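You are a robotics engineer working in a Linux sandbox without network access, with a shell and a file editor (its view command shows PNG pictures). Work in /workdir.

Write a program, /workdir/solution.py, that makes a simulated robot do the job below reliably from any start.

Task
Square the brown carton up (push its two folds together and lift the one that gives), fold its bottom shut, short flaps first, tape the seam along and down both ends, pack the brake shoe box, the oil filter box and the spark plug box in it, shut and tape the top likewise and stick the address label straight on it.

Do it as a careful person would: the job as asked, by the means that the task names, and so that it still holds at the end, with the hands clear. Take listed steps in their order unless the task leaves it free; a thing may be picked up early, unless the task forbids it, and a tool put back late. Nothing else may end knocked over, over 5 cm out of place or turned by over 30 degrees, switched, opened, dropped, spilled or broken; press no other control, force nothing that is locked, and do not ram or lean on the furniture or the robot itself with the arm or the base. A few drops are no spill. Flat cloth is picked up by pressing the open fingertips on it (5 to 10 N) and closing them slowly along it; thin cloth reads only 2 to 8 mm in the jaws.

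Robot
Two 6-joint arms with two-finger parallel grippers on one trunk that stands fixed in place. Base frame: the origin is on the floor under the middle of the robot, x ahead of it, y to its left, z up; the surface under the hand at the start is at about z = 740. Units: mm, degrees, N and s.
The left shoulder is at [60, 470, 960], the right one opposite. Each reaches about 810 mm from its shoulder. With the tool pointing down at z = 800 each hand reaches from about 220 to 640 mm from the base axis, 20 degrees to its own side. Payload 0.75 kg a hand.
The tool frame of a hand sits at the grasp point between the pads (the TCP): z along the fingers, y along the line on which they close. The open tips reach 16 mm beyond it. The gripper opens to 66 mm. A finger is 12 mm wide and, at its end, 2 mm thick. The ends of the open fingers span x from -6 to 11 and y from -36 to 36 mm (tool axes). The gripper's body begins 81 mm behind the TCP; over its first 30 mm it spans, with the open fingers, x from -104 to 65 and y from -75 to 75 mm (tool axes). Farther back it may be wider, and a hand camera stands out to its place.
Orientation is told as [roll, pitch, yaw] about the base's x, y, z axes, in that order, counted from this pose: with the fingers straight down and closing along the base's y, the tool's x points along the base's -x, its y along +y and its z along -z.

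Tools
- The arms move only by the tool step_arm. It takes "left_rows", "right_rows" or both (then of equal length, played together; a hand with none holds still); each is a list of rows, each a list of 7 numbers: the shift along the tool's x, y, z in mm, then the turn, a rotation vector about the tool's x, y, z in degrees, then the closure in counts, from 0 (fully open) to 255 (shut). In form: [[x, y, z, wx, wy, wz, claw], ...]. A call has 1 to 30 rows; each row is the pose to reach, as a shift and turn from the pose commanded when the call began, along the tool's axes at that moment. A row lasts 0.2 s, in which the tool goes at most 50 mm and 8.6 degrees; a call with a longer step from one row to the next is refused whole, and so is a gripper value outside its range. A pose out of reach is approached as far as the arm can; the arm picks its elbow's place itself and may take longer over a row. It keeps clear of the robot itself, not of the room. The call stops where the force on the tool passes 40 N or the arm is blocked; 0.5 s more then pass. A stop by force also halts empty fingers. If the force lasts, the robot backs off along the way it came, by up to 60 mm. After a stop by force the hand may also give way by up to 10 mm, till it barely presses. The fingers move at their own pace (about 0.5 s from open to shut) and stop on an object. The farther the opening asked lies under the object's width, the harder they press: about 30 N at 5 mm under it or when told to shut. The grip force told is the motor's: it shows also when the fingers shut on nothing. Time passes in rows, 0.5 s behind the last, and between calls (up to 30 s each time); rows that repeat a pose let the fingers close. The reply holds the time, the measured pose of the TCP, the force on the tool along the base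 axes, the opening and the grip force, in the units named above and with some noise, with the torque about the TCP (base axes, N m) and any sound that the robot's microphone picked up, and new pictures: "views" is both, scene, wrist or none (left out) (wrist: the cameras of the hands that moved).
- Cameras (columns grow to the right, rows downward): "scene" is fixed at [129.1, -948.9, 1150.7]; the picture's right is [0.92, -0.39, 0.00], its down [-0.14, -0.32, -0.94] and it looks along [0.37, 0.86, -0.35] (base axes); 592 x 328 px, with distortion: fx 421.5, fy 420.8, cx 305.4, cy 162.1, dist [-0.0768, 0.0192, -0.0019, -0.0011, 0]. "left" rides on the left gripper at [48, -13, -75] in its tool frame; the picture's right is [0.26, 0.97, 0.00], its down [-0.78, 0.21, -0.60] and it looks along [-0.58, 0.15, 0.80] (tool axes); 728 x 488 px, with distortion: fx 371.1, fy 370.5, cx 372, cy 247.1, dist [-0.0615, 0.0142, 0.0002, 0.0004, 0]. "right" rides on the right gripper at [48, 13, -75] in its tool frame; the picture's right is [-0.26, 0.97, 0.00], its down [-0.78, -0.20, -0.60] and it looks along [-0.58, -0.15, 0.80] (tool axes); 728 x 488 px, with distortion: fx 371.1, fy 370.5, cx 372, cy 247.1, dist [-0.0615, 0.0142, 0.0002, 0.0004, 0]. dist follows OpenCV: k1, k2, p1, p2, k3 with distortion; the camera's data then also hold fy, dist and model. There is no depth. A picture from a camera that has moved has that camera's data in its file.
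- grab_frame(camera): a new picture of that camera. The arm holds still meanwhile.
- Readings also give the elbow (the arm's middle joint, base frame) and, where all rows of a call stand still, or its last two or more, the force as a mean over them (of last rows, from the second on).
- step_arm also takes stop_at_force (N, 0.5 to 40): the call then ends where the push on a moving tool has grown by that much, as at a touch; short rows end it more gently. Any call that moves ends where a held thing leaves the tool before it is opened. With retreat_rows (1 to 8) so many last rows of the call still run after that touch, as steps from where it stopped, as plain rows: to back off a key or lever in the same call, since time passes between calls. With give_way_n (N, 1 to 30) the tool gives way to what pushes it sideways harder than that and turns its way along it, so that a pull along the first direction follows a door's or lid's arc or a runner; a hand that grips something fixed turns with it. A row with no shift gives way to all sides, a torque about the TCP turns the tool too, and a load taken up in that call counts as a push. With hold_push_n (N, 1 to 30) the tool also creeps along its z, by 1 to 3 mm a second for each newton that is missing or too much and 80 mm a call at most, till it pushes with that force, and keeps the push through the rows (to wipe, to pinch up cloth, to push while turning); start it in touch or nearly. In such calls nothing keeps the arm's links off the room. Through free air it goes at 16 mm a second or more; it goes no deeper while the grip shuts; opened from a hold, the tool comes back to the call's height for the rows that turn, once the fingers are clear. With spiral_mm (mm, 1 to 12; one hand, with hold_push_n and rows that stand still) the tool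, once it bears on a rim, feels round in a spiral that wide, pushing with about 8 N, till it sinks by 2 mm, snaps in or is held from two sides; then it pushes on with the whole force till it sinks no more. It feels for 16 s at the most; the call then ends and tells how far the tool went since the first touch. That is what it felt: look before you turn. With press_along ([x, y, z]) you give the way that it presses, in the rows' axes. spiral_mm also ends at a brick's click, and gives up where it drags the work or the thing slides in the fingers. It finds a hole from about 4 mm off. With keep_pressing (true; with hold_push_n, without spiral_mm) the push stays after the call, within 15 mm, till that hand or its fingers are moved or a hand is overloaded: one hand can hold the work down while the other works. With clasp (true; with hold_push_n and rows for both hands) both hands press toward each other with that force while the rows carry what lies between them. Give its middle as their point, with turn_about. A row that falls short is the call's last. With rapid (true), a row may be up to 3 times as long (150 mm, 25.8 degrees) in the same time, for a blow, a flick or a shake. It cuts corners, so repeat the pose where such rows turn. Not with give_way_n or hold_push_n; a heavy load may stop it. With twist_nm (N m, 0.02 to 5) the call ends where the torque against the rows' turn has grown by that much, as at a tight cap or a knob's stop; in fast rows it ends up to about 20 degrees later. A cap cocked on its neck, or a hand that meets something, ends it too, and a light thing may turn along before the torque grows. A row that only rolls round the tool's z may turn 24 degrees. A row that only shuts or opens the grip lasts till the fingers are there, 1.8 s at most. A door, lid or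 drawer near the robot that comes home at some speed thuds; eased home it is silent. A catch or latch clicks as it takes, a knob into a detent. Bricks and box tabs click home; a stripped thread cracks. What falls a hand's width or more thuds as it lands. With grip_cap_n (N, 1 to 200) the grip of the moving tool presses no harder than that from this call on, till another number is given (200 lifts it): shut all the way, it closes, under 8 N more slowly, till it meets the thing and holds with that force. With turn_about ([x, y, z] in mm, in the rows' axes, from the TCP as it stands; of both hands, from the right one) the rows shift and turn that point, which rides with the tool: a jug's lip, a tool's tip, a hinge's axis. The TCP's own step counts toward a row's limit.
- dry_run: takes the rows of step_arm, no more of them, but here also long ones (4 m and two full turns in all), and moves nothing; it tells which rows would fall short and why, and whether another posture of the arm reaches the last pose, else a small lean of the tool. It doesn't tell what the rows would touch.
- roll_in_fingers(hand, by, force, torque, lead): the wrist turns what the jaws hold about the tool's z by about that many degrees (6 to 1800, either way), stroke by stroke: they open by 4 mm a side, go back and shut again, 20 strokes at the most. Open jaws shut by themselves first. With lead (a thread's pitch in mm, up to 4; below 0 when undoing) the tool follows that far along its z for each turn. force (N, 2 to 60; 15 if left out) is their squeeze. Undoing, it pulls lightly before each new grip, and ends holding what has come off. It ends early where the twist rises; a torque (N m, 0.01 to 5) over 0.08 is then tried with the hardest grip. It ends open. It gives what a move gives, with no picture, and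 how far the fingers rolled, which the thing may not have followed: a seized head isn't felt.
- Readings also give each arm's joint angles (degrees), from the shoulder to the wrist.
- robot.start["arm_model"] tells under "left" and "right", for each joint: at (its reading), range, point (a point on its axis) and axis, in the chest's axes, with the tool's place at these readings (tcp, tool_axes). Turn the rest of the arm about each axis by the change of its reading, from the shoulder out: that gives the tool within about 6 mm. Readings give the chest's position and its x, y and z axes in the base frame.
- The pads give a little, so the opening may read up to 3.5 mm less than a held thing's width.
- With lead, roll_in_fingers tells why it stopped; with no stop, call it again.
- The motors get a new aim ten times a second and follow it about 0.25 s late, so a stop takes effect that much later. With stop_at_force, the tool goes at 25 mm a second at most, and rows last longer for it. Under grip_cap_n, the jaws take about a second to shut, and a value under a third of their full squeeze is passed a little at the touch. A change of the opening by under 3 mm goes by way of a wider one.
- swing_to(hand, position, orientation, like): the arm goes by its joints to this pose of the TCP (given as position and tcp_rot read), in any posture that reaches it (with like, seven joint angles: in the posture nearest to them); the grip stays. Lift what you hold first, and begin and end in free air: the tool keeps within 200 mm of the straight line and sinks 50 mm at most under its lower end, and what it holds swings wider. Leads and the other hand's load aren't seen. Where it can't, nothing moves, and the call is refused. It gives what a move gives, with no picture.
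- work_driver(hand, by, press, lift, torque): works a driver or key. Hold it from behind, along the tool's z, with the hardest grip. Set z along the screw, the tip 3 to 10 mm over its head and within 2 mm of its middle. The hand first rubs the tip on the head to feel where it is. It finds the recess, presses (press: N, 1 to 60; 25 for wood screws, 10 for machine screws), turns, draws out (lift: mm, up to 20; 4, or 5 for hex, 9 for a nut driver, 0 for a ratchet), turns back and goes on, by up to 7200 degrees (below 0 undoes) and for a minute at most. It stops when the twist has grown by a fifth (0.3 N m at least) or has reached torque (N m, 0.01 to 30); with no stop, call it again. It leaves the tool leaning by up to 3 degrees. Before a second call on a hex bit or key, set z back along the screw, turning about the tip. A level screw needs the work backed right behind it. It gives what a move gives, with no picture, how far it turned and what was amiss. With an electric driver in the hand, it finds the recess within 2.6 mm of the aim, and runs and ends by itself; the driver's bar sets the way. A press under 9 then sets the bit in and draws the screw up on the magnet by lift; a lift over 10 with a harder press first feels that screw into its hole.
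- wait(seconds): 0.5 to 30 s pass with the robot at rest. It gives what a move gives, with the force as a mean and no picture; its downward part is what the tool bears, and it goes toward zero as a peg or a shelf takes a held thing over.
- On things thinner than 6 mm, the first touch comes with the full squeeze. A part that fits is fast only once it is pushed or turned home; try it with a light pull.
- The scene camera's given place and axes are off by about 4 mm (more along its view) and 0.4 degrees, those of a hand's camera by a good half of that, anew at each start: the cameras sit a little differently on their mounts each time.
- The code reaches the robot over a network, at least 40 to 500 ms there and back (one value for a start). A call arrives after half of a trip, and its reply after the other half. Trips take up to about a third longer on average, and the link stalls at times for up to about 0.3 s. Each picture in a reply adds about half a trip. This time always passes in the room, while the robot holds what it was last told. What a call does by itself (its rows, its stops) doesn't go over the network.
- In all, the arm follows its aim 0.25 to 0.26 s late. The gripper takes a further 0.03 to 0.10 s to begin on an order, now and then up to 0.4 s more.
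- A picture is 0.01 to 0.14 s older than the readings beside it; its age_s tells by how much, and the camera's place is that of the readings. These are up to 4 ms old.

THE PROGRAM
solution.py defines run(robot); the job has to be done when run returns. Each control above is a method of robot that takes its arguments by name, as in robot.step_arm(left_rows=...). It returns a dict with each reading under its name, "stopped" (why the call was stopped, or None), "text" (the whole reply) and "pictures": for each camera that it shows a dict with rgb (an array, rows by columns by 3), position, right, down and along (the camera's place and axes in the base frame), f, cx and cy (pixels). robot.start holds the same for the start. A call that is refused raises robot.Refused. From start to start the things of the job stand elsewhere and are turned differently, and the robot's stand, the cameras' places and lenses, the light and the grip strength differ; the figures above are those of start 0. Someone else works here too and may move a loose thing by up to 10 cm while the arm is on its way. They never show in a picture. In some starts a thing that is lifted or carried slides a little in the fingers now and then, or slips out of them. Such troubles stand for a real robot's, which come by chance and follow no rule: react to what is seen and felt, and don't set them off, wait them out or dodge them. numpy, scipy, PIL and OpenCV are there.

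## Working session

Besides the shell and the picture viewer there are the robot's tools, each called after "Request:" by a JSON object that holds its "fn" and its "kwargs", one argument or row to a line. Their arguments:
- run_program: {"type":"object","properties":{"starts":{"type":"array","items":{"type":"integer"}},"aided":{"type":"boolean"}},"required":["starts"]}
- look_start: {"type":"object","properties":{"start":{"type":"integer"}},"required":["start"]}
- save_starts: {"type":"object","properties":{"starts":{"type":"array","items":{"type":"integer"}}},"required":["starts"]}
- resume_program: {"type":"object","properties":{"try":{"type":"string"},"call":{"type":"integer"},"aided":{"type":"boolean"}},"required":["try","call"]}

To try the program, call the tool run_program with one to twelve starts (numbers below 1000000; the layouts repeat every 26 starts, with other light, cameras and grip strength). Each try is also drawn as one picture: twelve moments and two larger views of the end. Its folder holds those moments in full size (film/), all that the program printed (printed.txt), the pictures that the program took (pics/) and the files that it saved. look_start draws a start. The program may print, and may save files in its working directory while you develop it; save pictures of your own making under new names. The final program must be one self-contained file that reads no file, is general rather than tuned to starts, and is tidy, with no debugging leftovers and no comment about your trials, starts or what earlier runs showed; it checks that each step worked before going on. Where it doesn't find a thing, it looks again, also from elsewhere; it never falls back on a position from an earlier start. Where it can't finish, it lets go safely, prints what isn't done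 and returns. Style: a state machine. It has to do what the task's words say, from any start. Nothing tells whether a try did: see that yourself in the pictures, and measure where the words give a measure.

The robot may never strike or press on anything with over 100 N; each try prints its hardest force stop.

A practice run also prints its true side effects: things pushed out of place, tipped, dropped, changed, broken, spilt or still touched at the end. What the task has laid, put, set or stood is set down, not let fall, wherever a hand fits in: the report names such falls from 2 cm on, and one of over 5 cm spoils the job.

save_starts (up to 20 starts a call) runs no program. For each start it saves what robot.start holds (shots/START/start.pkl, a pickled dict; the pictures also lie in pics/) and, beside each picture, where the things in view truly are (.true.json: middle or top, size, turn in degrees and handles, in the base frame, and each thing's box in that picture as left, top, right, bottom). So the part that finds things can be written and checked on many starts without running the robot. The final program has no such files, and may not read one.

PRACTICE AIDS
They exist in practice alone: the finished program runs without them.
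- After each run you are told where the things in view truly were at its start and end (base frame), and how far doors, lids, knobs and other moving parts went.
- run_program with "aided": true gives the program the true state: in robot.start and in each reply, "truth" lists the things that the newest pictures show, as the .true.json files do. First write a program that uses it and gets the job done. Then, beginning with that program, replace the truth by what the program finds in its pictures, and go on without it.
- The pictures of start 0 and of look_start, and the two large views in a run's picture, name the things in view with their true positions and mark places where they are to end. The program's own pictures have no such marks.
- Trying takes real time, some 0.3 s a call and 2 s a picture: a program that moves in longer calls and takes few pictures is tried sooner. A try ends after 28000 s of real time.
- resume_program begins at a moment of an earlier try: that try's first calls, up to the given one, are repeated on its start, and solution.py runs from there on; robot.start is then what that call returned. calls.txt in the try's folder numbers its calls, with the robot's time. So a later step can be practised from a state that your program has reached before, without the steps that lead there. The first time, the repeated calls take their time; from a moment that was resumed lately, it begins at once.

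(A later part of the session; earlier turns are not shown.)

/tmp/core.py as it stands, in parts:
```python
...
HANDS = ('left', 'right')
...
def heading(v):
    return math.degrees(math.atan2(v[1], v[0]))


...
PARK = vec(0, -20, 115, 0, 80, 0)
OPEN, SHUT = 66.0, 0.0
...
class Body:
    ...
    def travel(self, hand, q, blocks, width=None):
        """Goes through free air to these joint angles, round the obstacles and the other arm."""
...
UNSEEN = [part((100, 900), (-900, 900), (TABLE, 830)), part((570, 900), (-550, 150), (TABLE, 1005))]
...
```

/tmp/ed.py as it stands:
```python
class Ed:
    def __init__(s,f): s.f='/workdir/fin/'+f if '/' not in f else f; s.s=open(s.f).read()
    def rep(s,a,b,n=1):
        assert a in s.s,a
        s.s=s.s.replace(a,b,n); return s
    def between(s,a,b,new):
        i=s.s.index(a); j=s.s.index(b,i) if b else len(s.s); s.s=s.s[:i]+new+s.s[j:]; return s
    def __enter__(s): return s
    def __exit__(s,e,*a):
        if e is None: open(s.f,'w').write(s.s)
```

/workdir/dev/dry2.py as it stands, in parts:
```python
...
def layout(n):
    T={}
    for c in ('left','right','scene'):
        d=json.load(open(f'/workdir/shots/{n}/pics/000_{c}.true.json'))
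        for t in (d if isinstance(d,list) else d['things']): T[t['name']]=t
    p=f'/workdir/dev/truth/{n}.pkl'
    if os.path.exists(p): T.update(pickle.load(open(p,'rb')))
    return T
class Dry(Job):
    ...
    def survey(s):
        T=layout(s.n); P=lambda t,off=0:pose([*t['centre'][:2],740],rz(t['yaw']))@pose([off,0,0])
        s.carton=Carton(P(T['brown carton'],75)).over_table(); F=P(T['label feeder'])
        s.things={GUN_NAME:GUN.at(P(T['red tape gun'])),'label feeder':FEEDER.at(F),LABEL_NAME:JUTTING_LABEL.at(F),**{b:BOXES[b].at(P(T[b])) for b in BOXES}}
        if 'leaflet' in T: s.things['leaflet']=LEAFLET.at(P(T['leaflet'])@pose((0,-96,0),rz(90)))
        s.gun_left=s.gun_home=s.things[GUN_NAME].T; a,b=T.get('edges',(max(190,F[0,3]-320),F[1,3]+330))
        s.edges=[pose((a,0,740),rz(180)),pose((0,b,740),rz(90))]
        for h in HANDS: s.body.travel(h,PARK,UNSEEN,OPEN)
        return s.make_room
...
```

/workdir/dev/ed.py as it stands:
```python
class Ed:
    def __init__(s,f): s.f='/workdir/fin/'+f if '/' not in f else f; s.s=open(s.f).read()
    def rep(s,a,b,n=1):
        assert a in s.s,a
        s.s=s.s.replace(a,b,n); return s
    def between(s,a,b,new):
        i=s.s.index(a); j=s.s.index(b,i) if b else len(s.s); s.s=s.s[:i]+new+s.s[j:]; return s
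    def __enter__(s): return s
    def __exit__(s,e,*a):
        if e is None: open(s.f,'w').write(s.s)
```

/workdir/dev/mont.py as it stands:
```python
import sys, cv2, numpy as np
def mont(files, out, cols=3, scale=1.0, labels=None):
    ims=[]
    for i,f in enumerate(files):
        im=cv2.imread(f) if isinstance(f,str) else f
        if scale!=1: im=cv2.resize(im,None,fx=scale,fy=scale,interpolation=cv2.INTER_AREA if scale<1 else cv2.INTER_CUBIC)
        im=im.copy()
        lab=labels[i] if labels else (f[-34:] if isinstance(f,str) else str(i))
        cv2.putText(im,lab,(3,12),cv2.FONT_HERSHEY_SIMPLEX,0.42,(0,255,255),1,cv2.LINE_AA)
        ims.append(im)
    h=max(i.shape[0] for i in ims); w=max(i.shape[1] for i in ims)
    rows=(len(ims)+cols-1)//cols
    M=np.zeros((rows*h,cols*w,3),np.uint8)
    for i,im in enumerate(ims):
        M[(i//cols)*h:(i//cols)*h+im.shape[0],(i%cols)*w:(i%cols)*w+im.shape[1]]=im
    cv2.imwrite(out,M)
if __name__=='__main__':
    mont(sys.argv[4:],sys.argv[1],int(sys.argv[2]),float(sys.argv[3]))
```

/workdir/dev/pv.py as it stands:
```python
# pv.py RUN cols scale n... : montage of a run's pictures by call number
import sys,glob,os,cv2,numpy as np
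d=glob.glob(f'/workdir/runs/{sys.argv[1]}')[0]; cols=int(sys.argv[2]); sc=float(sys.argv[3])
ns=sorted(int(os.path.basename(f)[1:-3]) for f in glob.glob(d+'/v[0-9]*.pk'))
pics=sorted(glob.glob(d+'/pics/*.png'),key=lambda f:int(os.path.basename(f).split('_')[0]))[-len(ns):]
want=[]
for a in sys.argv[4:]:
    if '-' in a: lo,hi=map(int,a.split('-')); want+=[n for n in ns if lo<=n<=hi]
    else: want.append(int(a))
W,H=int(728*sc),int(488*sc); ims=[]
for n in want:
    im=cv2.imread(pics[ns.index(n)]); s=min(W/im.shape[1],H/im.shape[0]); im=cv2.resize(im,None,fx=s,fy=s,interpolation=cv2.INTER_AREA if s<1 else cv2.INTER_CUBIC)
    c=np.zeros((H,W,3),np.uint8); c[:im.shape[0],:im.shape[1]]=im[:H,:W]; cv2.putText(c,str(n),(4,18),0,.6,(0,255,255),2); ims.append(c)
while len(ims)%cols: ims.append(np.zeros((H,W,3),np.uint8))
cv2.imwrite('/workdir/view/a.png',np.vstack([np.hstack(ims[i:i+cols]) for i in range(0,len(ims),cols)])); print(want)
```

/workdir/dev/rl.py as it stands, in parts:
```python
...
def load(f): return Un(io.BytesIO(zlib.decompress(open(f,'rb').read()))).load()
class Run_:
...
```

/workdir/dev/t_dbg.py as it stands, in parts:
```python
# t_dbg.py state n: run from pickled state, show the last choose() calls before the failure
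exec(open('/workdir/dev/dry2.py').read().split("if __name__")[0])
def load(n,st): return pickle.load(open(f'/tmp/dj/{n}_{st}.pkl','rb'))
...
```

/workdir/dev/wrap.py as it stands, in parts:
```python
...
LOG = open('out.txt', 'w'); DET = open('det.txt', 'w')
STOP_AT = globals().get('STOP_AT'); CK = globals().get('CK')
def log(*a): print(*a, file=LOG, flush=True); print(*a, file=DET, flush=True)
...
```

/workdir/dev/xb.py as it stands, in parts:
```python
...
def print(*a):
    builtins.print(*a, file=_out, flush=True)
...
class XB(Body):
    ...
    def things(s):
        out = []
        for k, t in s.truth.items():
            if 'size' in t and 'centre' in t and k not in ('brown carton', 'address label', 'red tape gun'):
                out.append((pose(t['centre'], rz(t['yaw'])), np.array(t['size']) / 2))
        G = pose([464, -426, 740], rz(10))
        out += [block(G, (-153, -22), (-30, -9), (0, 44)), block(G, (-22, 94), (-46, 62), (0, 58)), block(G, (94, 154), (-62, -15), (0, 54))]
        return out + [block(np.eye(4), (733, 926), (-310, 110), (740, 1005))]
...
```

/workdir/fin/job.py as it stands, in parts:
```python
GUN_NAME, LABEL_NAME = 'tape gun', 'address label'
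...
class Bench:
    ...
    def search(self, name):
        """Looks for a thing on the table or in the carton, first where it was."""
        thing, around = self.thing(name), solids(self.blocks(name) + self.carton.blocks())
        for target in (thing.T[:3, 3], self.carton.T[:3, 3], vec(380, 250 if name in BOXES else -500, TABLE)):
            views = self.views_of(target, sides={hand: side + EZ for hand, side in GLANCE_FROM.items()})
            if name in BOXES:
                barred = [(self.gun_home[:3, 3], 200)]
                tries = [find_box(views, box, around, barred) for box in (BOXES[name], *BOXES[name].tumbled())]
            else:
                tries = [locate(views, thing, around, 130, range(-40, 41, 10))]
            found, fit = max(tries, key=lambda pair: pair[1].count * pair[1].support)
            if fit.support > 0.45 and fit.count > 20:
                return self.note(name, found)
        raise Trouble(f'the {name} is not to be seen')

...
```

```bash
cd /workdir; cat fin/per.py | sed -n 1,243p
```

```text
def ramp(x, a, b):
    return np.clip((x - a) / (b - a), 0, 1)


class Colours(dict):
    """How much each pixel of a picture looks like each material, judged against the table's grey."""

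    HUES = {'card': (58, 17, 0.16), 'tape': (59, 13, 0.5), 'red': (4, 24, 0.22), 'yellow': (85, 11, 0.32), 'green': (152, 24, 0.16)}

    def __init__(self, rgb, grey=None):
        self.smooth = cv2.GaussianBlur(rgb.astype(np.float32), (0, 0), 0.9)
        log = np.log(self.smooth + 6)
        a, b = log[..., 0] - log[..., 1], log[..., 1] - log[..., 2]
        light = self.smooth.max(-1)
        table = (light > 90) & (light < 225) & (np.abs(a - 0.06) < 0.1) & (np.abs(b - 0.1) < 0.12)
        self.share = table.mean()
        self.grey = np.median([a[table], b[table]], axis=1) if self.share > 0.01 else vec(0.07, 0.11)
        self.light = light / (np.percentile(light[table], 60) if self.share > 0.01 else 160)
        grey = self.grey if grey is None else grey
        self.strength, self.hue = cv2.cartToPolar(a - float(grey[0]), b - float(grey[1]), angleInDegrees=True)

    def __missing__(self, name):
        if '+' in name:
            image = np.max([self[part] for part in name.split('+')], 0)
        elif name == 'white':
            image = ramp(self.light, 1.1, 1.25) * ramp(self.strength, 0.2, 0.12)
        elif name == 'paper':
            image = ramp(self.light, 0.6, 0.8) * ramp(self.strength, 0.27, 0.17)
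        elif name == 'dark':
            image = ramp(self.light, 0.68, 0.52) * ramp(self.strength, 0.42, 0.32)
        else:
            hue, spread, least = self.HUES[name]
            image = (ramp(np.abs(wrap(self.hue - hue)), spread + 5, spread - 2) * ramp(self.light, 0.14, 0.24)
                     * ramp(self.strength, 0.75 * least, 1.25 * least))
        self[name] = image.astype(np.float32)
        return self[name]


def sample(image, px):
    """The image's values at pixels given as an array of rows by columns by 2."""
    px = px.astype(np.float32)
    return cv2.remap(image, px[..., 0], px[..., 1], cv2.INTER_LINEAR)


class Solid:
    """The convex solid that these corners span."""

    def __init__(self, corners):
        hull = ConvexHull(corners)
        planes, face = np.unique(hull.equations.round(6), axis=0, return_inverse=True)
        edges = np.array([(*np.delete(triangle, k), face[i], face[j]) for i, triangle in enumerate(hull.simplices)
                          for k, j in enumerate(hull.neighbors[i]) if face[i] < face[j]])
        self.normals, self.levels = planes[:, :3], -planes[:, 3]
        self.starts, self.ends, self.faces = hull.points[edges[:, 0]], hull.points[edges[:, 1]], edges[:, 2:]

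    def entry(self, T, eye, rays):
        """How far along each ray it is met; infinite where it is missed."""
        height = self.levels - self.normals @ apply(inv(T), eye)
        rate = rays @ T[:3, :3] @ self.normals.T + 1e-12
        at = height / rate
        first, last = np.where(rate < 0, at, 0).max(1), np.where(rate > 0, at, np.inf).min(1)
        return np.where(first < last, first, np.inf)

    def rim(self, eye, spacing):
        """Points on its outline as seen from the eye, and the outward direction at each."""
        facing = self.normals @ eye > self.levels
        edge = np.flatnonzero(facing[self.faces].sum(1) == 1)
        along = self.ends[edge] - self.starts[edge]
        count = np.floor(np.linalg.norm(along, axis=1) / spacing + edge * 0.618 % 1).astype(int)
        which = np.repeat(np.arange(len(edge)), count)
        share = (np.arange(count.sum()) - np.repeat(np.cumsum(count) - count, count) + 0.5) / count[which]
        points = self.starts[edge][which] + share[:, None] * along[which]
        out = np.cross(points - eye, along[which])
        out *= np.sign((out * self.normals[self.faces[edge][which]].sum(1)).sum(1))[:, None]
        return points, out / (np.linalg.norm(out, axis=1)[:, None] + 1e-9)


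@functools.lru_cache(400)
def brick(x, y, z, radius=0.0):
    """A box by its half sizes, with rounded edges if a radius is given."""
    ways = [rz(a) @ ry(-b) @ EX for a in (0, 30, 60, 90) for b in (0, 30, 60, 90)]
    corner = np.unique((vec(x, y, z) + radius * (np.array(ways) - 1)).round(6), axis=0)
    return Solid(np.vstack([corner * signs for signs in itertools.product((-1, 1), repeat=3)]))


def prism(outline, low, high):
    return Solid([(*point, z) for point in outline for z in (low, high)])


def drum(x, y, radius, low, high):
    return prism([(x + radius * math.cos(a), y + radius * math.sin(a)) for a in np.linspace(0, 2 * math.pi, 32, endpoint=False)], low, high)


def solids(blocks, colour=None):
    return [(T, brick(*half), colour) for T, half in blocks]


def outline(view, shape, around, spacing):
    """The visible outline of a shape: each point's solid, its place on that, and place and outward way in the room."""
    eye = view.T[:3, 3]
    spacing = max(spacing, 3 * np.linalg.norm(shape[0][0][:3, 3] - eye) / view.K[0, 0])
    rims = [solid.rim(apply(inv(T), eye), spacing) if colour else (np.zeros((0, 3)),) * 2 for T, solid, colour in shape]
    part = np.repeat(np.arange(len(shape)), [len(r[0]) for r in rims])
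    local = np.vstack([r[0] for r in rims])
    world = np.vstack([apply(s[0], r[0]) for s, r in zip(shape, rims)])
    out = np.vstack([r[1] @ s[0][:3, :3].T for s, r in zip(shape, rims)])
    depth = (world - eye) @ view.T[:3, 2]
    keep = (depth > 30) & (world[:, 2] > TABLE - 2)
    pixel = depth[:, None] / view.K[0, 0]
    colours = np.array([str(s[2]) for s in shape])[part]
    for T, solid, colour in shape:
        for gap in (1.5, 4.5):
            met = solid.entry(T, eye, world + gap * pixel * out - eye)
            keep &= (met > 1) & ((colours != colour) & bool(colour) | np.isinf(met))
    part, local, world, out, pixel = part[keep], local[keep], world[keep], out[keep], pixel[keep]
    keep = np.ones(len(part), bool)
    for T, solid, _ in around + view.robot:
        keep &= solid.entry(T, eye, world + 2 * pixel * out - eye) > 1
    return part[keep], local[keep], world[keep], (out * pixel)[keep]


class Match:
    """Where a picture shows the outline of a shape, looked for within `reach` pixels of where it is expected."""

    def __init__(self, view, shape, around, reach, spacing):
        part, local, world, out = outline(view, shape, around, spacing)
        px = view.project(world)
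        keep = view.shows(px)
        part, local, px, world, out = part[keep], local[keep], px[keep], world[keep], out[keep]
        self.view, self.expected, self.part = view, len(px), part
        if not len(px):
            return
        way = view.project(world + out) - px
        along = view.project(world + np.cross(out, unit_rows(world - view.T[:3, 3]))) - px
        normal = unit_rows(along[:, ::-1] * (1, -1))
        normal *= np.sign((normal * way).sum(1))[:, None]
        steps = np.arange(-reach - 4, reach + 5)
        line = px[:, None] + steps[None, :, None] * normal[:, None]
        like = np.zeros(line.shape[:2])
        for colour in {shape[i][2] for i in part}:
            mine = np.array([shape[i][2] == colour for i in part])
            like[mine] = sample(view.colours[colour], line[mine])
        rgb, free = sample(view.colours.smooth, line), sample(view.free, line)
        slope = np.linalg.norm(rgb[:, 2:] - rgb[:, :-2], axis=-1)
        drop = (like[:, :-8] + like[:, 1:-7] + like[:, 2:-6] - like[:, 6:-2] - like[:, 7:-1] - like[:, 8:]) / 3
        peak = (slope[:, 3:-3] >= slope[:, 2:-4]) & (slope[:, 3:-3] > slope[:, 4:-2]) & (slope[:, 3:-3] > 9)
        good = peak & (drop > 0.35) & (free[:, :-8] * free[:, 4:-4] * free[:, 8:] > 0.9)
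        score = good * drop ** 2 * np.sqrt(slope[:, 3:-3]) / (1 + (steps[4:-4] / reach) ** 2)
        found = np.flatnonzero(score.max(1) > 0)
        best = score[found].argmax(1)
        a, b, c = (slope[found, best + k] for k in (2, 3, 4))
        shift = steps[best + 4] + (a - c) / (2 * (a - 2 * b + c))
        self.part, self.local, self.normal = part[found], local[found], normal[found]
        self.px = px[found] + shift[:, None] * self.normal

    def misses(self, frames, camera=None):
        """How many pixels the picture's outline lies outside the shape's, given the frames of its solids."""
        F = frames[self.part]
        world = np.einsum('nij,nj->ni', F[:, :3, :3], self.local) + F[:, :3, 3]
        return ((self.px - self.view.project(world, camera)) * self.normal).sum(1)


def unit_rows(a):
    return a / (np.linalg.norm(a, axis=-1, keepdims=True) + 1e-9)


def frames_of(shape):
    return np.array([s[0] for s in shape])


def descend(misses, x, doubt, scale, rounds=2, extra=None):
    """Robust Gauss-Newton steps; `doubt` is how far each unknown is expected to lie from zero."""
    for _ in range(rounds):
        r = misses(x)
        J = np.column_stack([(misses(x + 0.01 * e) - r) / 0.01 for e in np.eye(len(x))])
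        weight = 0.3 / (scale ** 2 + r ** 2)
        H = J.T @ (J * weight[:, None]) + np.diag(1 / doubt ** 2)
        x = x - np.linalg.solve(H, J.T @ (r * weight) + x / doubt ** 2)
    return x, np.sqrt(np.diag(np.linalg.inv(H)))


class Fit:
    """A shape, made by `build` from a few numbers, fitted to its outline in the pictures; `place` moves the cameras."""

    def __init__(self, views, build, doubt, around=(), reaches=(14, 8, 5, 3), spacing=5.0, start=None, place=None):
        self.x, self.error = np.zeros(len(doubt)) if start is None else start, np.array(doubt, float)
        self.support, self.count, self.expected = 0.0, 0, 0
        for reach in reaches:
            shape = build(self.x)
            tried = [Match(view, shape, list(around), max(3, round(reach * view.keen)), spacing) for view in views]
            matches, self.expected = [m for m in tried if len(m.part)], sum(m.expected for m in tried)
            if not matches:
                return

            def misses(x):
                frames = frames_of(build(x))
                return np.concatenate([m.misses(frames, place(m.view, x) if place else None) for m in matches])

            self.x, self.error = descend(misses, self.x, np.array(doubt, float), max(1.0, reach / 4))
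            for view in views if place else ():
                view.T = place(view, self.x)
        self.count = int((np.abs(misses(self.x)) < 2.5).sum())
        self.support = self.count / self.expected


def shifted(T, x):
    """A pose moved over the table by x[0], x[1] and turned by x[2] degrees."""
    return pose(T[:3, 3] + (x[0], x[1], 0), rz(x[2]) @ T[:3, :3])


def hunt(views, build, radius, turns_tried, around=(), step=8.0):
    """The shift and turn at which a shape's outline agrees best with the colours in the pictures."""
    axis = np.arange(-(radius // step), radius // step + 1) * step
    shifts = np.array([(x, y, 0) for x in axis for y in axis if math.hypot(x, y) <= radius + step / 2])
    best = (-np.inf, np.zeros(3))
    for turn in turns_tried:
        shape, score = build(vec(0, 0, turn)), np.zeros(len(shifts))
        for view in views:
            part, _, world, out = outline(view, shape, list(around), 2 * step)
            for colour in {shape[i][2] for i in part}:
                mine = np.array([shape[i][2] == colour for i in part])
                inner, outer = (view.project(world[mine] + side * step * unit_rows(out[mine]) + shifts[:, None]) for side in (-0.8, 0.8))
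                like, free = view.colours[colour], view.free
                score += ((sample(like, inner) - sample(like, outer)) * sample(free, outer)).sum(1)
        if score.max() > best[0]:
            best = (score.max(), vec(*shifts[score.argmax(), :2], turn))
    return best[1]


def thickest(views, colour, level, size, barred=()):
    """The place (x, y) on a level where the pictures show most of a colour within a square of that size."""
    grid = np.stack(np.meshgrid(np.arange(100, 900, 4.0), np.arange(-850, 650, 4.0), [level], indexing='ij'), -1)[:, :, 0]
    seen, total = 1.0, 0.0
    for view in views:
        px, ray = view.project(grid), unit_rows(grid - view.T[:3, 3])
        weight = sample(view.free, px) * (ray @ view.T[:3, 2] > 0.3) * ray[..., 2] ** 2
        seen, total = seen + 3 * weight, total + weight * sample(view.colours[colour], px)
    share = cv2.blur(total / seen, (round(size / 4),) * 2)
    for point, radius in barred:
        share[np.linalg.norm(grid[..., :2] - point[:2], axis=-1) < radius] = 0
    return grid.reshape(-1, 3)[share.argmax(), :2]
```

```bash
cd /workdir/dev; cat > t_tmp.py <<'E'
from rl import *
R=Run_('059_start4')
m=load(R.d+'/v040.pk'); print({k:(t.T[:2,3].round(),round(heading(t.T[:3,0]))) for k,t in m['things'].items()})
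for n in R.ns:
    t=load(f'{R.d}/v{n:03d}.pk')['truth'].get('brake shoe box')
    if t: print(n,t['centre'],t['yaw'])
E
python3 t_tmp.py; python3 pv.py 059_start4 4 0.55 5 7 9 11 13 15 40 42 45 47 51 54
```

```text
{'tape gun': (array([ 470., -552.]), 23), 'label feeder': (array([534.,  95.]), -94), 'brake shoe box': (array([278., 350.]), 9), 'oil filter box': (array([394., 136.]), 1), 'spark plug box': (array([223.,  25.]), 130), 'address label': (array([534.,  95.]), -94), 'leaflet': (array([ 641., -210.]), 0)}
5 [257.0, 340.0, 757.0] 179.0
7 [257.0, 340.0, 757.0] 179.0
9 [257.0, 340.0, 757.0] 179.0
11 [257.0, 340.0, 757.0] 179.0
13 [257.0, 340.0, 757.0] 179.0
15 [257.0, 340.0, 757.0] 179.0
19 [257.0, 340.0, 757.0] 179.0
21 [257.0, 340.0, 757.0] 179.0
23 [257.0, 340.0, 757.0] 179.0
25 [257.0, 340.0, 757.0] 179.0
27 [257.0, 340.0, 757.0] 179.0
29 [257.0, 340.0, 757.0] 179.0
31 [257.0, 340.0, 757.0] 179.0
33 [257.0, 340.0, 757.0] 179.0
35 [257.0, 340.0, 757.0] 179.0
36 [257.0, 340.0, 757.0] 179.0
43 [257.0, 340.0, 757.0] 179.0
45 [257.0, 340.0, 757.0] 179.0
47 [257.0, 340.0, 757.0] 179.0
48 [257.0, 340.0, 757.0] 179.0
51 [257.0, 340.0, 757.0] 179.0
54 [257.0, 340.0, 757.0] 179.0
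55 [257.0, 340.0, 757.0] 179.0
[5, 7, 9, 11, 13, 15, 40, 42, 45, 47, 51, 54]
```

View /workdir/view/a.png

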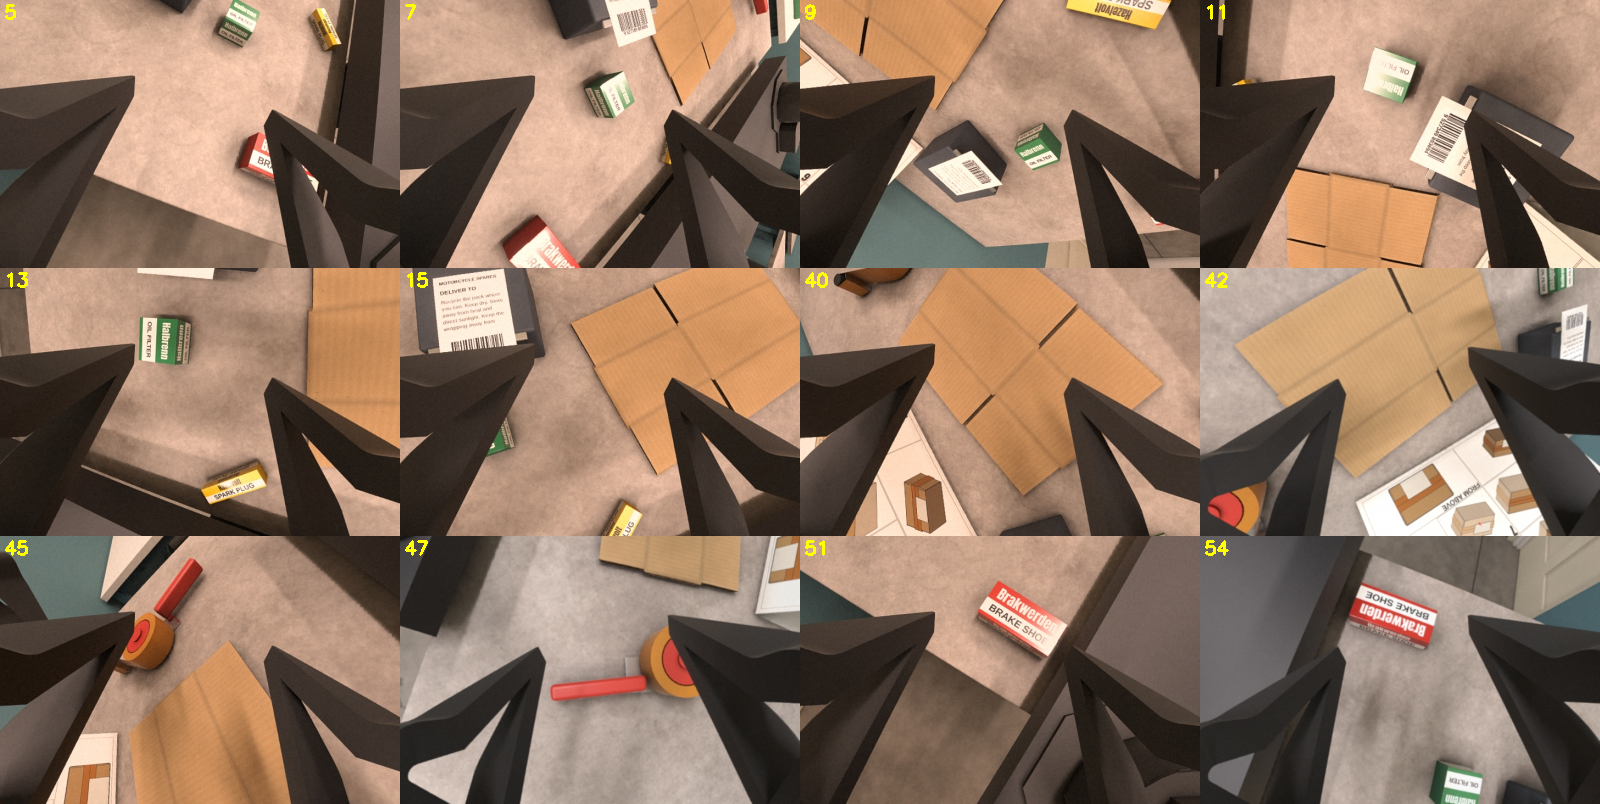

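```bash
cd /workdir/dev; sed -n '/^3[0-9] /,$p' ../runs/059_start4/det.txt | cut -c1-200 | head -24; cat > t_tmp.py <<'E'
from rl import *
R=Run_('059_start4')
m=load(R.d+'/v036.pk')
print(m['camera'])
J=R.job
V=[]
for n in R.ns[:13]:
    mm=load(f'{R.d}/v{n:03d}.pk'); print(n,mm['camera'],end='; ')
E
python3 t_tmp.py
```

```text
30 t76 <lambda>:2507>survey:2047>travel:712>call2:2457 rows18   | r at[ 327. -470. 1021.] lag[-1.2 -0.2 -0.9] p[0. 0. 0.] F[ 0. -0. -4.] w66.0
32 t108 <lambda>:2507>survey:2063>search:1788>views_of:1759>begin:1739>travel:712>call2:2457 rows16   | l at[496. 179. 950.] lag[-2.9 -0.9  0.1] p[0. 0. 0.] F[-11.   6.  -2.] w66.0
34 t113 <lambda>:2507>survey:2063>search:1788>views_of:1759>begin:1739>travel:712>call2:2457 rows19   | r at[492.   5. 947.] lag[-2.2  1.3  0. ] p[0. 0. 0.] F[-13.  -8.  -2.] w66.0
37 t120 <lambda>:2507>survey:2063>search:1788>views_of:1759>begin:1744>park:1749>travel:712>call2:2457 rows16   | l at[ 327.  469. 1024.] lag[-0.1 -0.5  0.1] p[0. 0. 0.] F[ 5. -1.  2.] w66.0
38 t124 <lambda>:2507>survey:2063>search:1788>views_of:1759>begin:1744>park:1749>travel:712>call2:2457 rows19   | r at[ 329. -468. 1026.] lag[ 0.   0.6 -0. ] p[0. 0. 0.] F[5. 1. 2.] w66.0
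39 t129 <lambda>:2507>survey:2063>search:1788>views_of:1759>begin:1739>travel:712>call2:2457 rows20   | l at[ 385. -121.  954.] lag[-3.3 -1.5  0.8] p[0. 0. 0.] F[-9. 13. -3.] w66.0
41 t132 <lambda>:2507>survey:2063>search:1788>views_of:1759>begin:1739>travel:712>call2:2457 rows9   | r at[ 394. -296.  956.] lag[-0.3 -0.5 -0.4] p[0. 0. 0.] F[-6. -2. -2.] w66.0
44 t136 <lambda>:2507>survey:2063>search:1788>views_of:1759>begin:1739>travel:712>call2:2457 rows7   | l at[ 295. -277.  904.] lag[-3.3 -0.3  0.1] p[0. 0. 0.] F[-5.  8.  4.] w66.0
46 t140 <lambda>:2507>survey:2063>search:1788>views_of:1759>begin:1739>travel:712>call2:2457 rows15   | r at[ 361. -580.  954.] lag[-0.9  0.1 -0.4] p[0. 0. 0.] F[-6.  5. -1.] w66.0
49 t146 <lambda>:2507>survey:2063>search:1788>views_of:1759>begin:1739>travel:712>call2:2457 rows16   | l at[ 517.  189. 1022.] lag[ 0.3  0.5 -1.5] p[0. 0. 0.] F[ 9. -5. -0.] w66.0
50 t149 <lambda>:2507>survey:2063>search:1788>views_of:1759>begin:1739>travel:712>call2:2457 rows15   | l at[243. 418. 957.] lag[0.4 0.2 0.1] p[0. 0. 0.] F[4. 0. 1.] w66.0
52 t154 <lambda>:2507>survey:2063>search:1788>views_of:1759>begin:1739>travel:712>call2:2457 rows16   | r at[ 554. -217.  920.] lag[-2.9  2.6 -0.7] p[0. 0. 0.] F[-10.  -3.   0.] w66.0
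53 t158 <lambda>:2507>survey:2063>search:1788>views_of:1759>begin:1739>travel:712>call2:2457 rows15   | r at[254. 235. 936.] lag[-5.8  1.1 -0.8] p[0. 0. 0.] F[ -7. -15.  -2.] w66.0
   (429,-211,-79) front[-4.2  1.1 -0.5] back[-2.9  1.9 -0.3] rb 0/-0 bb 0 tape [ 470. -552.][-0.8  0.9  0.4] brake[278. 350.][21.2 10.4 10.4] oil f[394. 136.][-6.4 -0.5  0.6] spark[223.  25.][-5.5 -1.
Traceback (most recent call last):
  File "solution.py", line 2507, in run
    try: globals().get('EXPERIMENT', lambda j, n: j.run(getattr(j, n)))(job, name)
         ~~~~~~~~~~~~~~~~~~~~~~~~~~~~~~~~~~~~~~~~~~~~~~~~~~~~~~~~~~~~~~^^^^^^^^^^^
  File "solution.py", line 2507, in <lambda>
    try: globals().get('EXPERIMENT', lambda j, n: j.run(getattr(j, n)))(job, name)
                                                  ~~~~~^^^^^^^^^^^^^^^
  File "solution.py", line 2401, in run
    state = self.enter(state)
  File "solution.py", line 2496, in enter
scene
5 left; 7 left; 9 left; 11 left; 13 left; 15 left; 19 right; 21 right; 23 right; 25 right; 27 right; 29 right; 31 scene; 
```

```bash
cd /workdir/dev; cat > t_tmp.py <<'E'
from ed import Ed
with Ed('job.py') as e:
    e.rep("barred = [(self.gun_home[:3, 3], 200)]","barred = [(self.things[GUN_NAME].T[:3, 3], 200)]")
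E
python3 t_tmp.py
grep -q "^PATIENCE" wrap.py || sed -i 's/^STOP_AT = globals/PATIENCE = 3\nSTOP_AT = globals/' wrap.py
python3 - <<'E'
s=open('/workdir/dev/dry2.py').read()
s=s.replace("""        T=layout(s.n); P=""","""        import glob,zlib,io
        ck=glob.glob(f'/workdir/runs/059_start{s.n}/ck*_make_room.pk')+glob.glob(f'/workdir/runs/058_start{s.n}/ck031_make_room.pk')
        if ck:
            class Un(pickle.Unpickler):
                def persistent_load(s,p): return None if p=='ROBOT' else globals().get(p,object)
            o=Un(io.BytesIO(zlib.decompress(open(ck[0],'rb').read()))).load()[0]
            s.carton,s.things,s.edges,s.gun_left,s.gun_home=o.carton,o.things,o.edges,o.gun_home,o.gun_home
            for h in HANDS: s.body.travel(h,PARK,UNSEEN,OPEN)
            return s.make_room
        T=layout(s.n); P=""")
open('/workdir/dev/dry2.py','w').write(s)
E
./build.sh wrap.py; mkdir -p /tmp/dj; nohup python3 dry2.py 1 3 8 14 15 18 19 23 24 25 20 21 22 0 2 5 6 7 9 10 11 12 13 16 17 > /tmp/dry_all.txt 2>&1 &
sleep 2
```

```text
(no output)
```

Request:
{"fn": "run_program", "kwargs": {
  "starts": [11,10,0,5],
  "aided": true
}}

```text
start 11: the program ran to its end; ended at 1676 s after 594 calls; force stops 0; side effects: none; picture: runs/060_start11/film.png
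truly, at the start (base frame, mm): brown carton middle [440.0, -25.0, 742.0], turned -90.0 degrees; brake shoe box middle [375.0, 225.0, 757.0], turned 0.0 degrees; brown carton inside top [395.0, -25.0, 818.0], turned -90.0 degrees; oil filter box middle [446.0, 360.0, 760.0], turned 148.0 degrees; spark plug box middle [341.0, 160.0, 752.0], turned 167.0 degrees; address label middle [545.0, 220.0, 815.0], turned -90.0 degrees; brown carton front bottom flap middle [351.0, -25.0, 742.0], turned to 0.0 degrees (shut 90.0, open 0.0); brown carton back bottom flap middle [351.0, -175.0, 751.0], turned to 0.0 degrees (shut 90.0, open 0.0); brown carton left bottom flap middle [355.0, 10.0, 748.0], turned to 0.0 degrees (shut 90.0, open 0.0); brown carton back wall middle [440.0, -175.0, 751.0], turned to 178.0 degrees (shut 90.0, open 0.0); brown carton left wall middle [440.0, 10.0, 748.0], turned to 2.0 degrees (shut 90.0, open 0.0); label feeder middle [571.0, 220.0, 777.0], turned -90.0 degrees; brown carton front top flap middle [529.0, -25.0, 742.0], turned to 0.0 degrees (shut 90.0, open 0.0); brown carton left top flap middle [525.0, 10.0, 748.0], turned to 0.0 degrees (shut 90.0, open 0.0); brown carton back top flap middle [529.0, -175.0, 751.0], turned to 0.0 degrees (shut 90.0, open 0.0); red tape gun middle [464.0, -426.0, 769.0], turned 10.0 degrees
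truly, at the end (base frame, mm): brown carton middle [486.0, -115.0, 792.0], turned -105.0 degrees; address label middle [449.0, -80.0, 845.0], turned 165.0 degrees; red tape gun middle [456.0, -427.0, 769.0], turned 11.0 degrees; brown carton right wall middle [382.0, -204.0, 792.0], turned to 88.5 degrees (shut 90.0, open 0.0); brown carton right top flap middle [391.0, -167.0, 839.0], turned to 89.8 degrees (shut 90.0, open 0.0); brown carton back top flap middle [374.0, -88.0, 843.0], turned to 89.8 degrees (shut 90.0, open 0.0); brown carton front top flap middle [449.0, -104.0, 843.0], turned to 90.1 degrees (shut 90.0, open 0.0); label feeder middle [571.0, 220.0, 777.0], turned -90.0 degrees
truly, parts that move: brown carton front bottom flap turns from 90 (shut) to 0 (open) degrees: 0 at the start, -3.2 to 90.3 on the way, 90 at the end; brown carton back bottom flap turns from 90 (shut) to 0 (open) degrees: 0 at the start, -1.4 to 90.3 on the way, 89.8 at the end; brown carton left bottom flap turns from 90 (shut) to 0 (open) degrees: 0 at the start, 0 to 164.5 on the way, 89.7 at the end; brown carton back wall turns from 90 (shut) to 0 (open) degrees: 178 at the start, 45 to 178 on the way, 91.5 at the end; brown carton left wall turns from 90 (shut) to 0 (open) degrees: 2 at the start, 2 to 135 on the way, 88.5 at the end; brown carton front top flap turns from 90 (shut) to 0 (open) degrees: 0 at the start, -74.5 to 90.3 on the way, 90.1 at the end; brown carton left top flap turns from 90 (shut) to 0 (open) degrees: 0 at the start, 0 to 158.1 on the way, 89.8 at the end; brown carton back top flap turns from 90 (shut) to 0 (open) degrees: 0 at the start, -71.8 to 90.3 on the way, 89.8 at the end
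square: the carton has not opened
tape: the strip of tape is not complete

start 10: the program ran to its end; ended at 839 s after 346 calls; force stops 0; side effects: none; picture: runs/060_start10/film.png
truly, at the start (base frame, mm): brown carton middle [266.0, -115.0, 742.0], turned -84.0 degrees; brake shoe box middle [324.0, 99.0, 757.0], turned -40.0 degrees; brown carton inside top [222.0, -120.0, 818.0], turned -84.0 degrees; oil filter box middle [389.0, 241.0, 760.0], turned 60.0 degrees; spark plug box middle [309.0, 276.0, 752.0], turned 103.0 degrees; address label middle [520.0, 83.0, 815.0], turned -90.0 degrees; brown carton left top flap middle [347.0, -72.0, 748.0], turned to 0.0 degrees (shut 90.0, open 0.0); brown carton front top flap middle [355.0, -106.0, 742.0], turned to 0.0 degrees (shut 90.0, open 0.0); brown carton left wall middle [263.0, -80.0, 748.0], turned to 2.0 degrees (shut 90.0, open 0.0); brown carton back top flap middle [370.0, -255.0, 751.0], turned to 0.0 degrees (shut 90.0, open 0.0); brown carton back wall middle [282.0, -264.0, 751.0], turned to 178.0 degrees (shut 90.0, open 0.0); brown carton left bottom flap middle [178.0, -89.0, 748.0], turned to 0.0 degrees (shut 90.0, open 0.0); brown carton back bottom flap middle [193.0, -273.0, 751.0], turned to 0.0 degrees (shut 90.0, open 0.0); label feeder middle [546.0, 83.0, 777.0], turned -90.0 degrees; leaflet middle [656.0, -281.0, 873.0], turned -96.0 degrees; red tape gun middle [352.0, -496.0, 769.0], turned 22.0 degrees
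truly, at the end (base frame, mm): brown carton middle [482.0, -157.0, 866.0], turned 70.0 degrees; brake shoe box middle [448.0, 352.0, 757.0], turned -30.0 degrees; brown carton inside top [410.0, -131.0, 911.0], turned 70.0 degrees; oil filter box middle [433.0, 168.0, 760.0], turned 62.0 degrees; spark plug box middle [309.0, 276.0, 752.0], turned 103.0 degrees; address label middle [520.0, 83.0, 815.0], turned -90.0 degrees; brown carton back bottom flap middle [376.0, -112.0, 917.0], turned to 89.6 degrees (shut 90.0, open 0.0); brown carton right bottom flap middle [434.0, -58.0, 913.0], turned to 89.7 degrees (shut 90.0, open 0.0); brown carton back wall middle [340.0, -99.0, 866.0], turned to 92.5 degrees (shut 90.0, open 0.0); brown carton left bottom flap middle [388.0, -198.0, 913.0], turned to 89.7 degrees (shut 90.0, open 0.0); brown carton front bottom flap middle [446.0, -144.0, 917.0], turned to 89.7 degrees (shut 90.0, open 0.0); brown carton right wall middle [448.0, -23.0, 866.0], turned to 87.5 degrees (shut 90.0, open 0.0); brown carton left wall middle [373.0, -233.0, 866.0], turned to 87.5 degrees (shut 90.0, open 0.0); brown carton back top flap middle [340.0, -99.0, 778.0], turned to 0.0 degrees (shut 90.0, open 0.0); brown carton left top flap middle [373.0, -233.0, 782.0], turned to 0.0 degrees (shut 90.0, open 0.0); brown carton front top flap middle [481.0, -156.0, 778.0], turned to 1.4 degrees (shut 90.0, open 0.0)
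truly, parts that move: brown carton left top flap turns from 90 (shut) to 0 (open) degrees: 0 at the start, 0 to 0 on the way, 0 at the end; brown carton front top flap turns from 90 (shut) to 0 (open) degrees: 0 at the start, -1.5 to 2.6 on the way, 1.4 at the end; brown carton left wall turns from 90 (shut) to 0 (open) degrees: 2 at the start, 2 to 135 on the way, 87.5 at the end; brown carton back top flap turns from 90 (shut) to 0 (open) degrees: 0 at the start, -1.1 to 3.1 on the way, 0 at the end; brown carton back wall turns from 90 (shut) to 0 (open) degrees: 178 at the start, 45 to 178 on the way, 92.5 at the end; brown carton left bottom flap turns from 90 (shut) to 0 (open) degrees: 0 at the start, 0 to 166 on the way, 89.7 at the end; brown carton back bottom flap turns from 90 (shut) to 0 (open) degrees: 0 at the start, 0 to 90.3 on the way, 89.6 at the end; brown carton front bottom flap turns from 90 (shut) to 0 (open) degrees: 0 at the start, -1.7 to 90.3 on the way, 89.7 at the end
tape: the strip of tape is not complete
tape: the strip of tape is not complete
tape: the strip of tape is not complete
Not done: tape and what follows it.

start 0: the program ran to its end; ended at 499 s after 209 calls; force stops 0; side effects: carton back bottom is still touched; carton front bottom is still touched; pk gun is still touched; picture: runs/060_start0/film.png
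truly, at the start (base frame, mm): brown carton middle [451.0, -229.0, 742.0], turned -75.0 degrees; brake shoe box middle [408.0, 72.0, 757.0], turned 19.0 degrees; brown carton inside top [408.0, -240.0, 818.0], turned -75.0 degrees; oil filter box middle [293.0, -15.0, 760.0], turned 180.0 degrees; spark plug box middle [275.0, 156.0, 752.0], turned 144.0 degrees; address label middle [529.0, 9.0, 815.0], turned -81.0 degrees; brown carton back bottom flap middle [403.0, -397.0, 751.0], turned to 0.0 degrees (shut 90.0, open 0.0); brown carton back wall middle [489.0, -374.0, 751.0], turned to 178.0 degrees (shut 90.0, open 0.0); brown carton front bottom flap middle [365.0, -252.0, 742.0], turned to 0.0 degrees (shut 90.0, open 0.0); brown carton left bottom flap middle [360.0, -217.0, 748.0], turned to 0.0 degrees (shut 90.0, open 0.0); brown carton left wall middle [442.0, -195.0, 748.0], turned to 2.0 degrees (shut 90.0, open 0.0); brown carton right bottom flap middle [416.0, -430.0, 744.0], turned to -0.0 degrees (shut 90.0, open 0.0); brown carton right wall middle [498.0, -408.0, 744.0], turned to 2.0 degrees (shut 90.0, open 0.0); brown carton back top flap middle [575.0, -352.0, 751.0], turned to 0.0 degrees (shut 90.0, open 0.0); label feeder middle [555.0, 13.0, 777.0], turned -81.0 degrees; brown carton front top flap middle [537.0, -207.0, 742.0], turned to 0.0 degrees (shut 90.0, open 0.0)
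truly, at the end (base frame, mm): brown carton middle [302.0, -138.0, 866.0], turned -112.0 degrees; brake shoe box middle [355.0, 267.0, 757.0], turned 149.0 degrees; brown carton inside top [373.0, -167.0, 911.0], turned -112.0 degrees; spark plug box middle [296.0, 186.0, 752.0], turned 150.0 degrees; address label middle [529.0, 9.0, 815.0], turned -81.0 degrees; brown carton left bottom flap middle [398.0, -101.0, 913.0], turned to 89.7 degrees (shut 90.0, open 0.0); brown carton front bottom flap middle [337.0, -153.0, 917.0], turned to 90.0 degrees (shut 90.0, open 0.0); brown carton back bottom flap middle [406.0, -188.0, 917.0], turned to 90.0 degrees (shut 90.0, open 0.0); red tape gun middle [284.0, -364.0, 1150.0], turned 65.0 degrees; brown carton back wall middle [441.0, -202.0, 866.0], turned to 92.5 degrees (shut 90.0, open 0.0); brown carton right bottom flap middle [345.0, -239.0, 913.0], turned to 89.7 degrees (shut 90.0, open 0.0); brown carton front top flap middle [301.0, -138.0, 778.0], turned to -0.6 degrees (shut 90.0, open 0.0); brown carton back top flap middle [440.0, -202.0, 778.0], turned to 1.9 degrees (shut 90.0, open 0.0); brown carton right wall middle [329.0, -274.0, 866.0], turned to 87.5 degrees (shut 90.0, open 0.0); label feeder middle [555.0, 13.0, 777.0], turned -81.0 degrees; brown carton right top flap middle [329.0, -274.0, 782.0], turned to -0.0 degrees (shut 90.0, open 0.0)
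truly, parts that move: brown carton back bottom flap turns from 90 (shut) to 0 (open) degrees: 0 at the start, -1.4 to 90.2 on the way, 90 at the end; brown carton back wall turns from 90 (shut) to 0 (open) degrees: 178 at the start, 45 to 178 on the way, 92.5 at the end; brown carton front bottom flap turns from 90 (shut) to 0 (open) degrees: 0 at the start, -5.8 to 90.2 on the way, 90 at the end; brown carton left bottom flap turns from 90 (shut) to 0 (open) degrees: 0 at the start, 0 to 164.1 on the way, 89.7 at the end; brown carton left wall turns from 90 (shut) to 0 (open) degrees: 2 at the start, 2 to 135 on the way, 87.4 at the end; brown carton right bottom flap turns from 90 (shut) to 0 (open) degrees: -0 at the start, -0 to 155.8 on the way, 89.7 at the end; brown carton right wall turns from 90 (shut) to 0 (open) degrees: 2 at the start, 2 to 135 on the way, 87.5 at the end; brown carton back top flap turns from 90 (shut) to 0 (open) degrees: 0 at the start, 0 to 2.2 on the way, 1.9 at the end
tape: there is no way for the tape gun
letting go: there is no way for the tape gun
letting go: there is no way for the tape gun
letting go: there is no way for the tape gun
tape: the strip of tape is not complete

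start 5: the program ran to its end; ended at 1415 s after 524 calls; force stops 0; side effects: none; picture: runs/060_start5/film.png
truly, at the start (base frame, mm): brown carton middle [372.0, -103.0, 742.0], turned -74.0 degrees; brake shoe box middle [261.0, 172.0, 757.0], turned -42.0 degrees; brown carton inside top [330.0, -116.0, 818.0], turned -74.0 degrees; oil filter box middle [375.0, 332.0, 760.0], turned -121.0 degrees; spark plug box middle [413.0, 73.0, 752.0], turned -168.0 degrees; address label middle [481.0, 185.0, 815.0], turned -81.0 degrees; brown carton left bottom flap middle [281.0, -93.0, 748.0], turned to 0.0 degrees (shut 90.0, open 0.0); brown carton left wall middle [363.0, -69.0, 748.0], turned to 2.0 degrees (shut 90.0, open 0.0); brown carton front bottom flap middle [287.0, -128.0, 742.0], turned to 0.0 degrees (shut 90.0, open 0.0); brown carton back bottom flap middle [329.0, -272.0, 751.0], turned to 0.0 degrees (shut 90.0, open 0.0); brown carton left top flap middle [444.0, -46.0, 748.0], turned to 0.0 degrees (shut 90.0, open 0.0); brown carton back wall middle [414.0, -247.0, 751.0], turned to 178.0 degrees (shut 90.0, open 0.0); brown carton front top flap middle [458.0, -79.0, 742.0], turned to 0.0 degrees (shut 90.0, open 0.0); label feeder middle [507.0, 189.0, 777.0], turned -81.0 degrees; brown carton back top flap middle [499.0, -223.0, 751.0], turned to 0.0 degrees (shut 90.0, open 0.0); leaflet middle [662.0, -126.0, 873.0], turned -81.0 degrees
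truly, at the end (base frame, mm): brown carton middle [466.0, -129.0, 792.0], turned -108.0 degrees; address label middle [377.0, -80.0, 845.0], turned 165.0 degrees; red tape gun middle [455.0, -479.0, 769.0], turned -7.0 degrees; brown carton right wall middle [358.0, -214.0, 792.0], turned to 88.3 degrees (shut 90.0, open 0.0); brown carton right top flap middle [369.0, -177.0, 839.0], turned to 89.8 degrees (shut 90.0, open 0.0); brown carton front top flap middle [430.0, -117.0, 843.0], turned to 90.0 degrees (shut 90.0, open 0.0); label feeder middle [507.0, 188.0, 777.0], turned -81.0 degrees; brown carton back top flap middle [355.0, -97.0, 843.0], turned to 90.1 degrees (shut 90.0, open 0.0)
truly, parts that move: brown carton left bottom flap turns from 90 (shut) to 0 (open) degrees: 0 at the start, 0 to 156.4 on the way, 89.7 at the end; brown carton left wall turns from 90 (shut) to 0 (open) degrees: 2 at the start, 2 to 135 on the way, 88.3 at the end; brown carton front bottom flap turns from 90 (shut) to 0 (open) degrees: 0 at the start, -3.9 to 90.3 on the way, 89.9 at the end; brown carton back bottom flap turns from 90 (shut) to 0 (open) degrees: 0 at the start, -1.4 to 90.3 on the way, 90 at the end; brown carton left top flap turns from 90 (shut) to 0 (open) degrees: 0 at the start, 0 to 159.1 on the way, 89.8 at the end; brown carton back wall turns from 90 (shut) to 0 (open) degrees: 178 at the start, 45 to 178 on the way, 91.7 at the end; brown carton front top flap turns from 90 (shut) to 0 (open) degrees: 0 at the start, -77.7 to 90.3 on the way, 90 at the end; brown carton back top flap turns from 90 (shut) to 0 (open) degrees: 0 at the start, -71.8 to 90.3 on the way, 90.1 at the end
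fold_long: the long flaps do not lie flat
```

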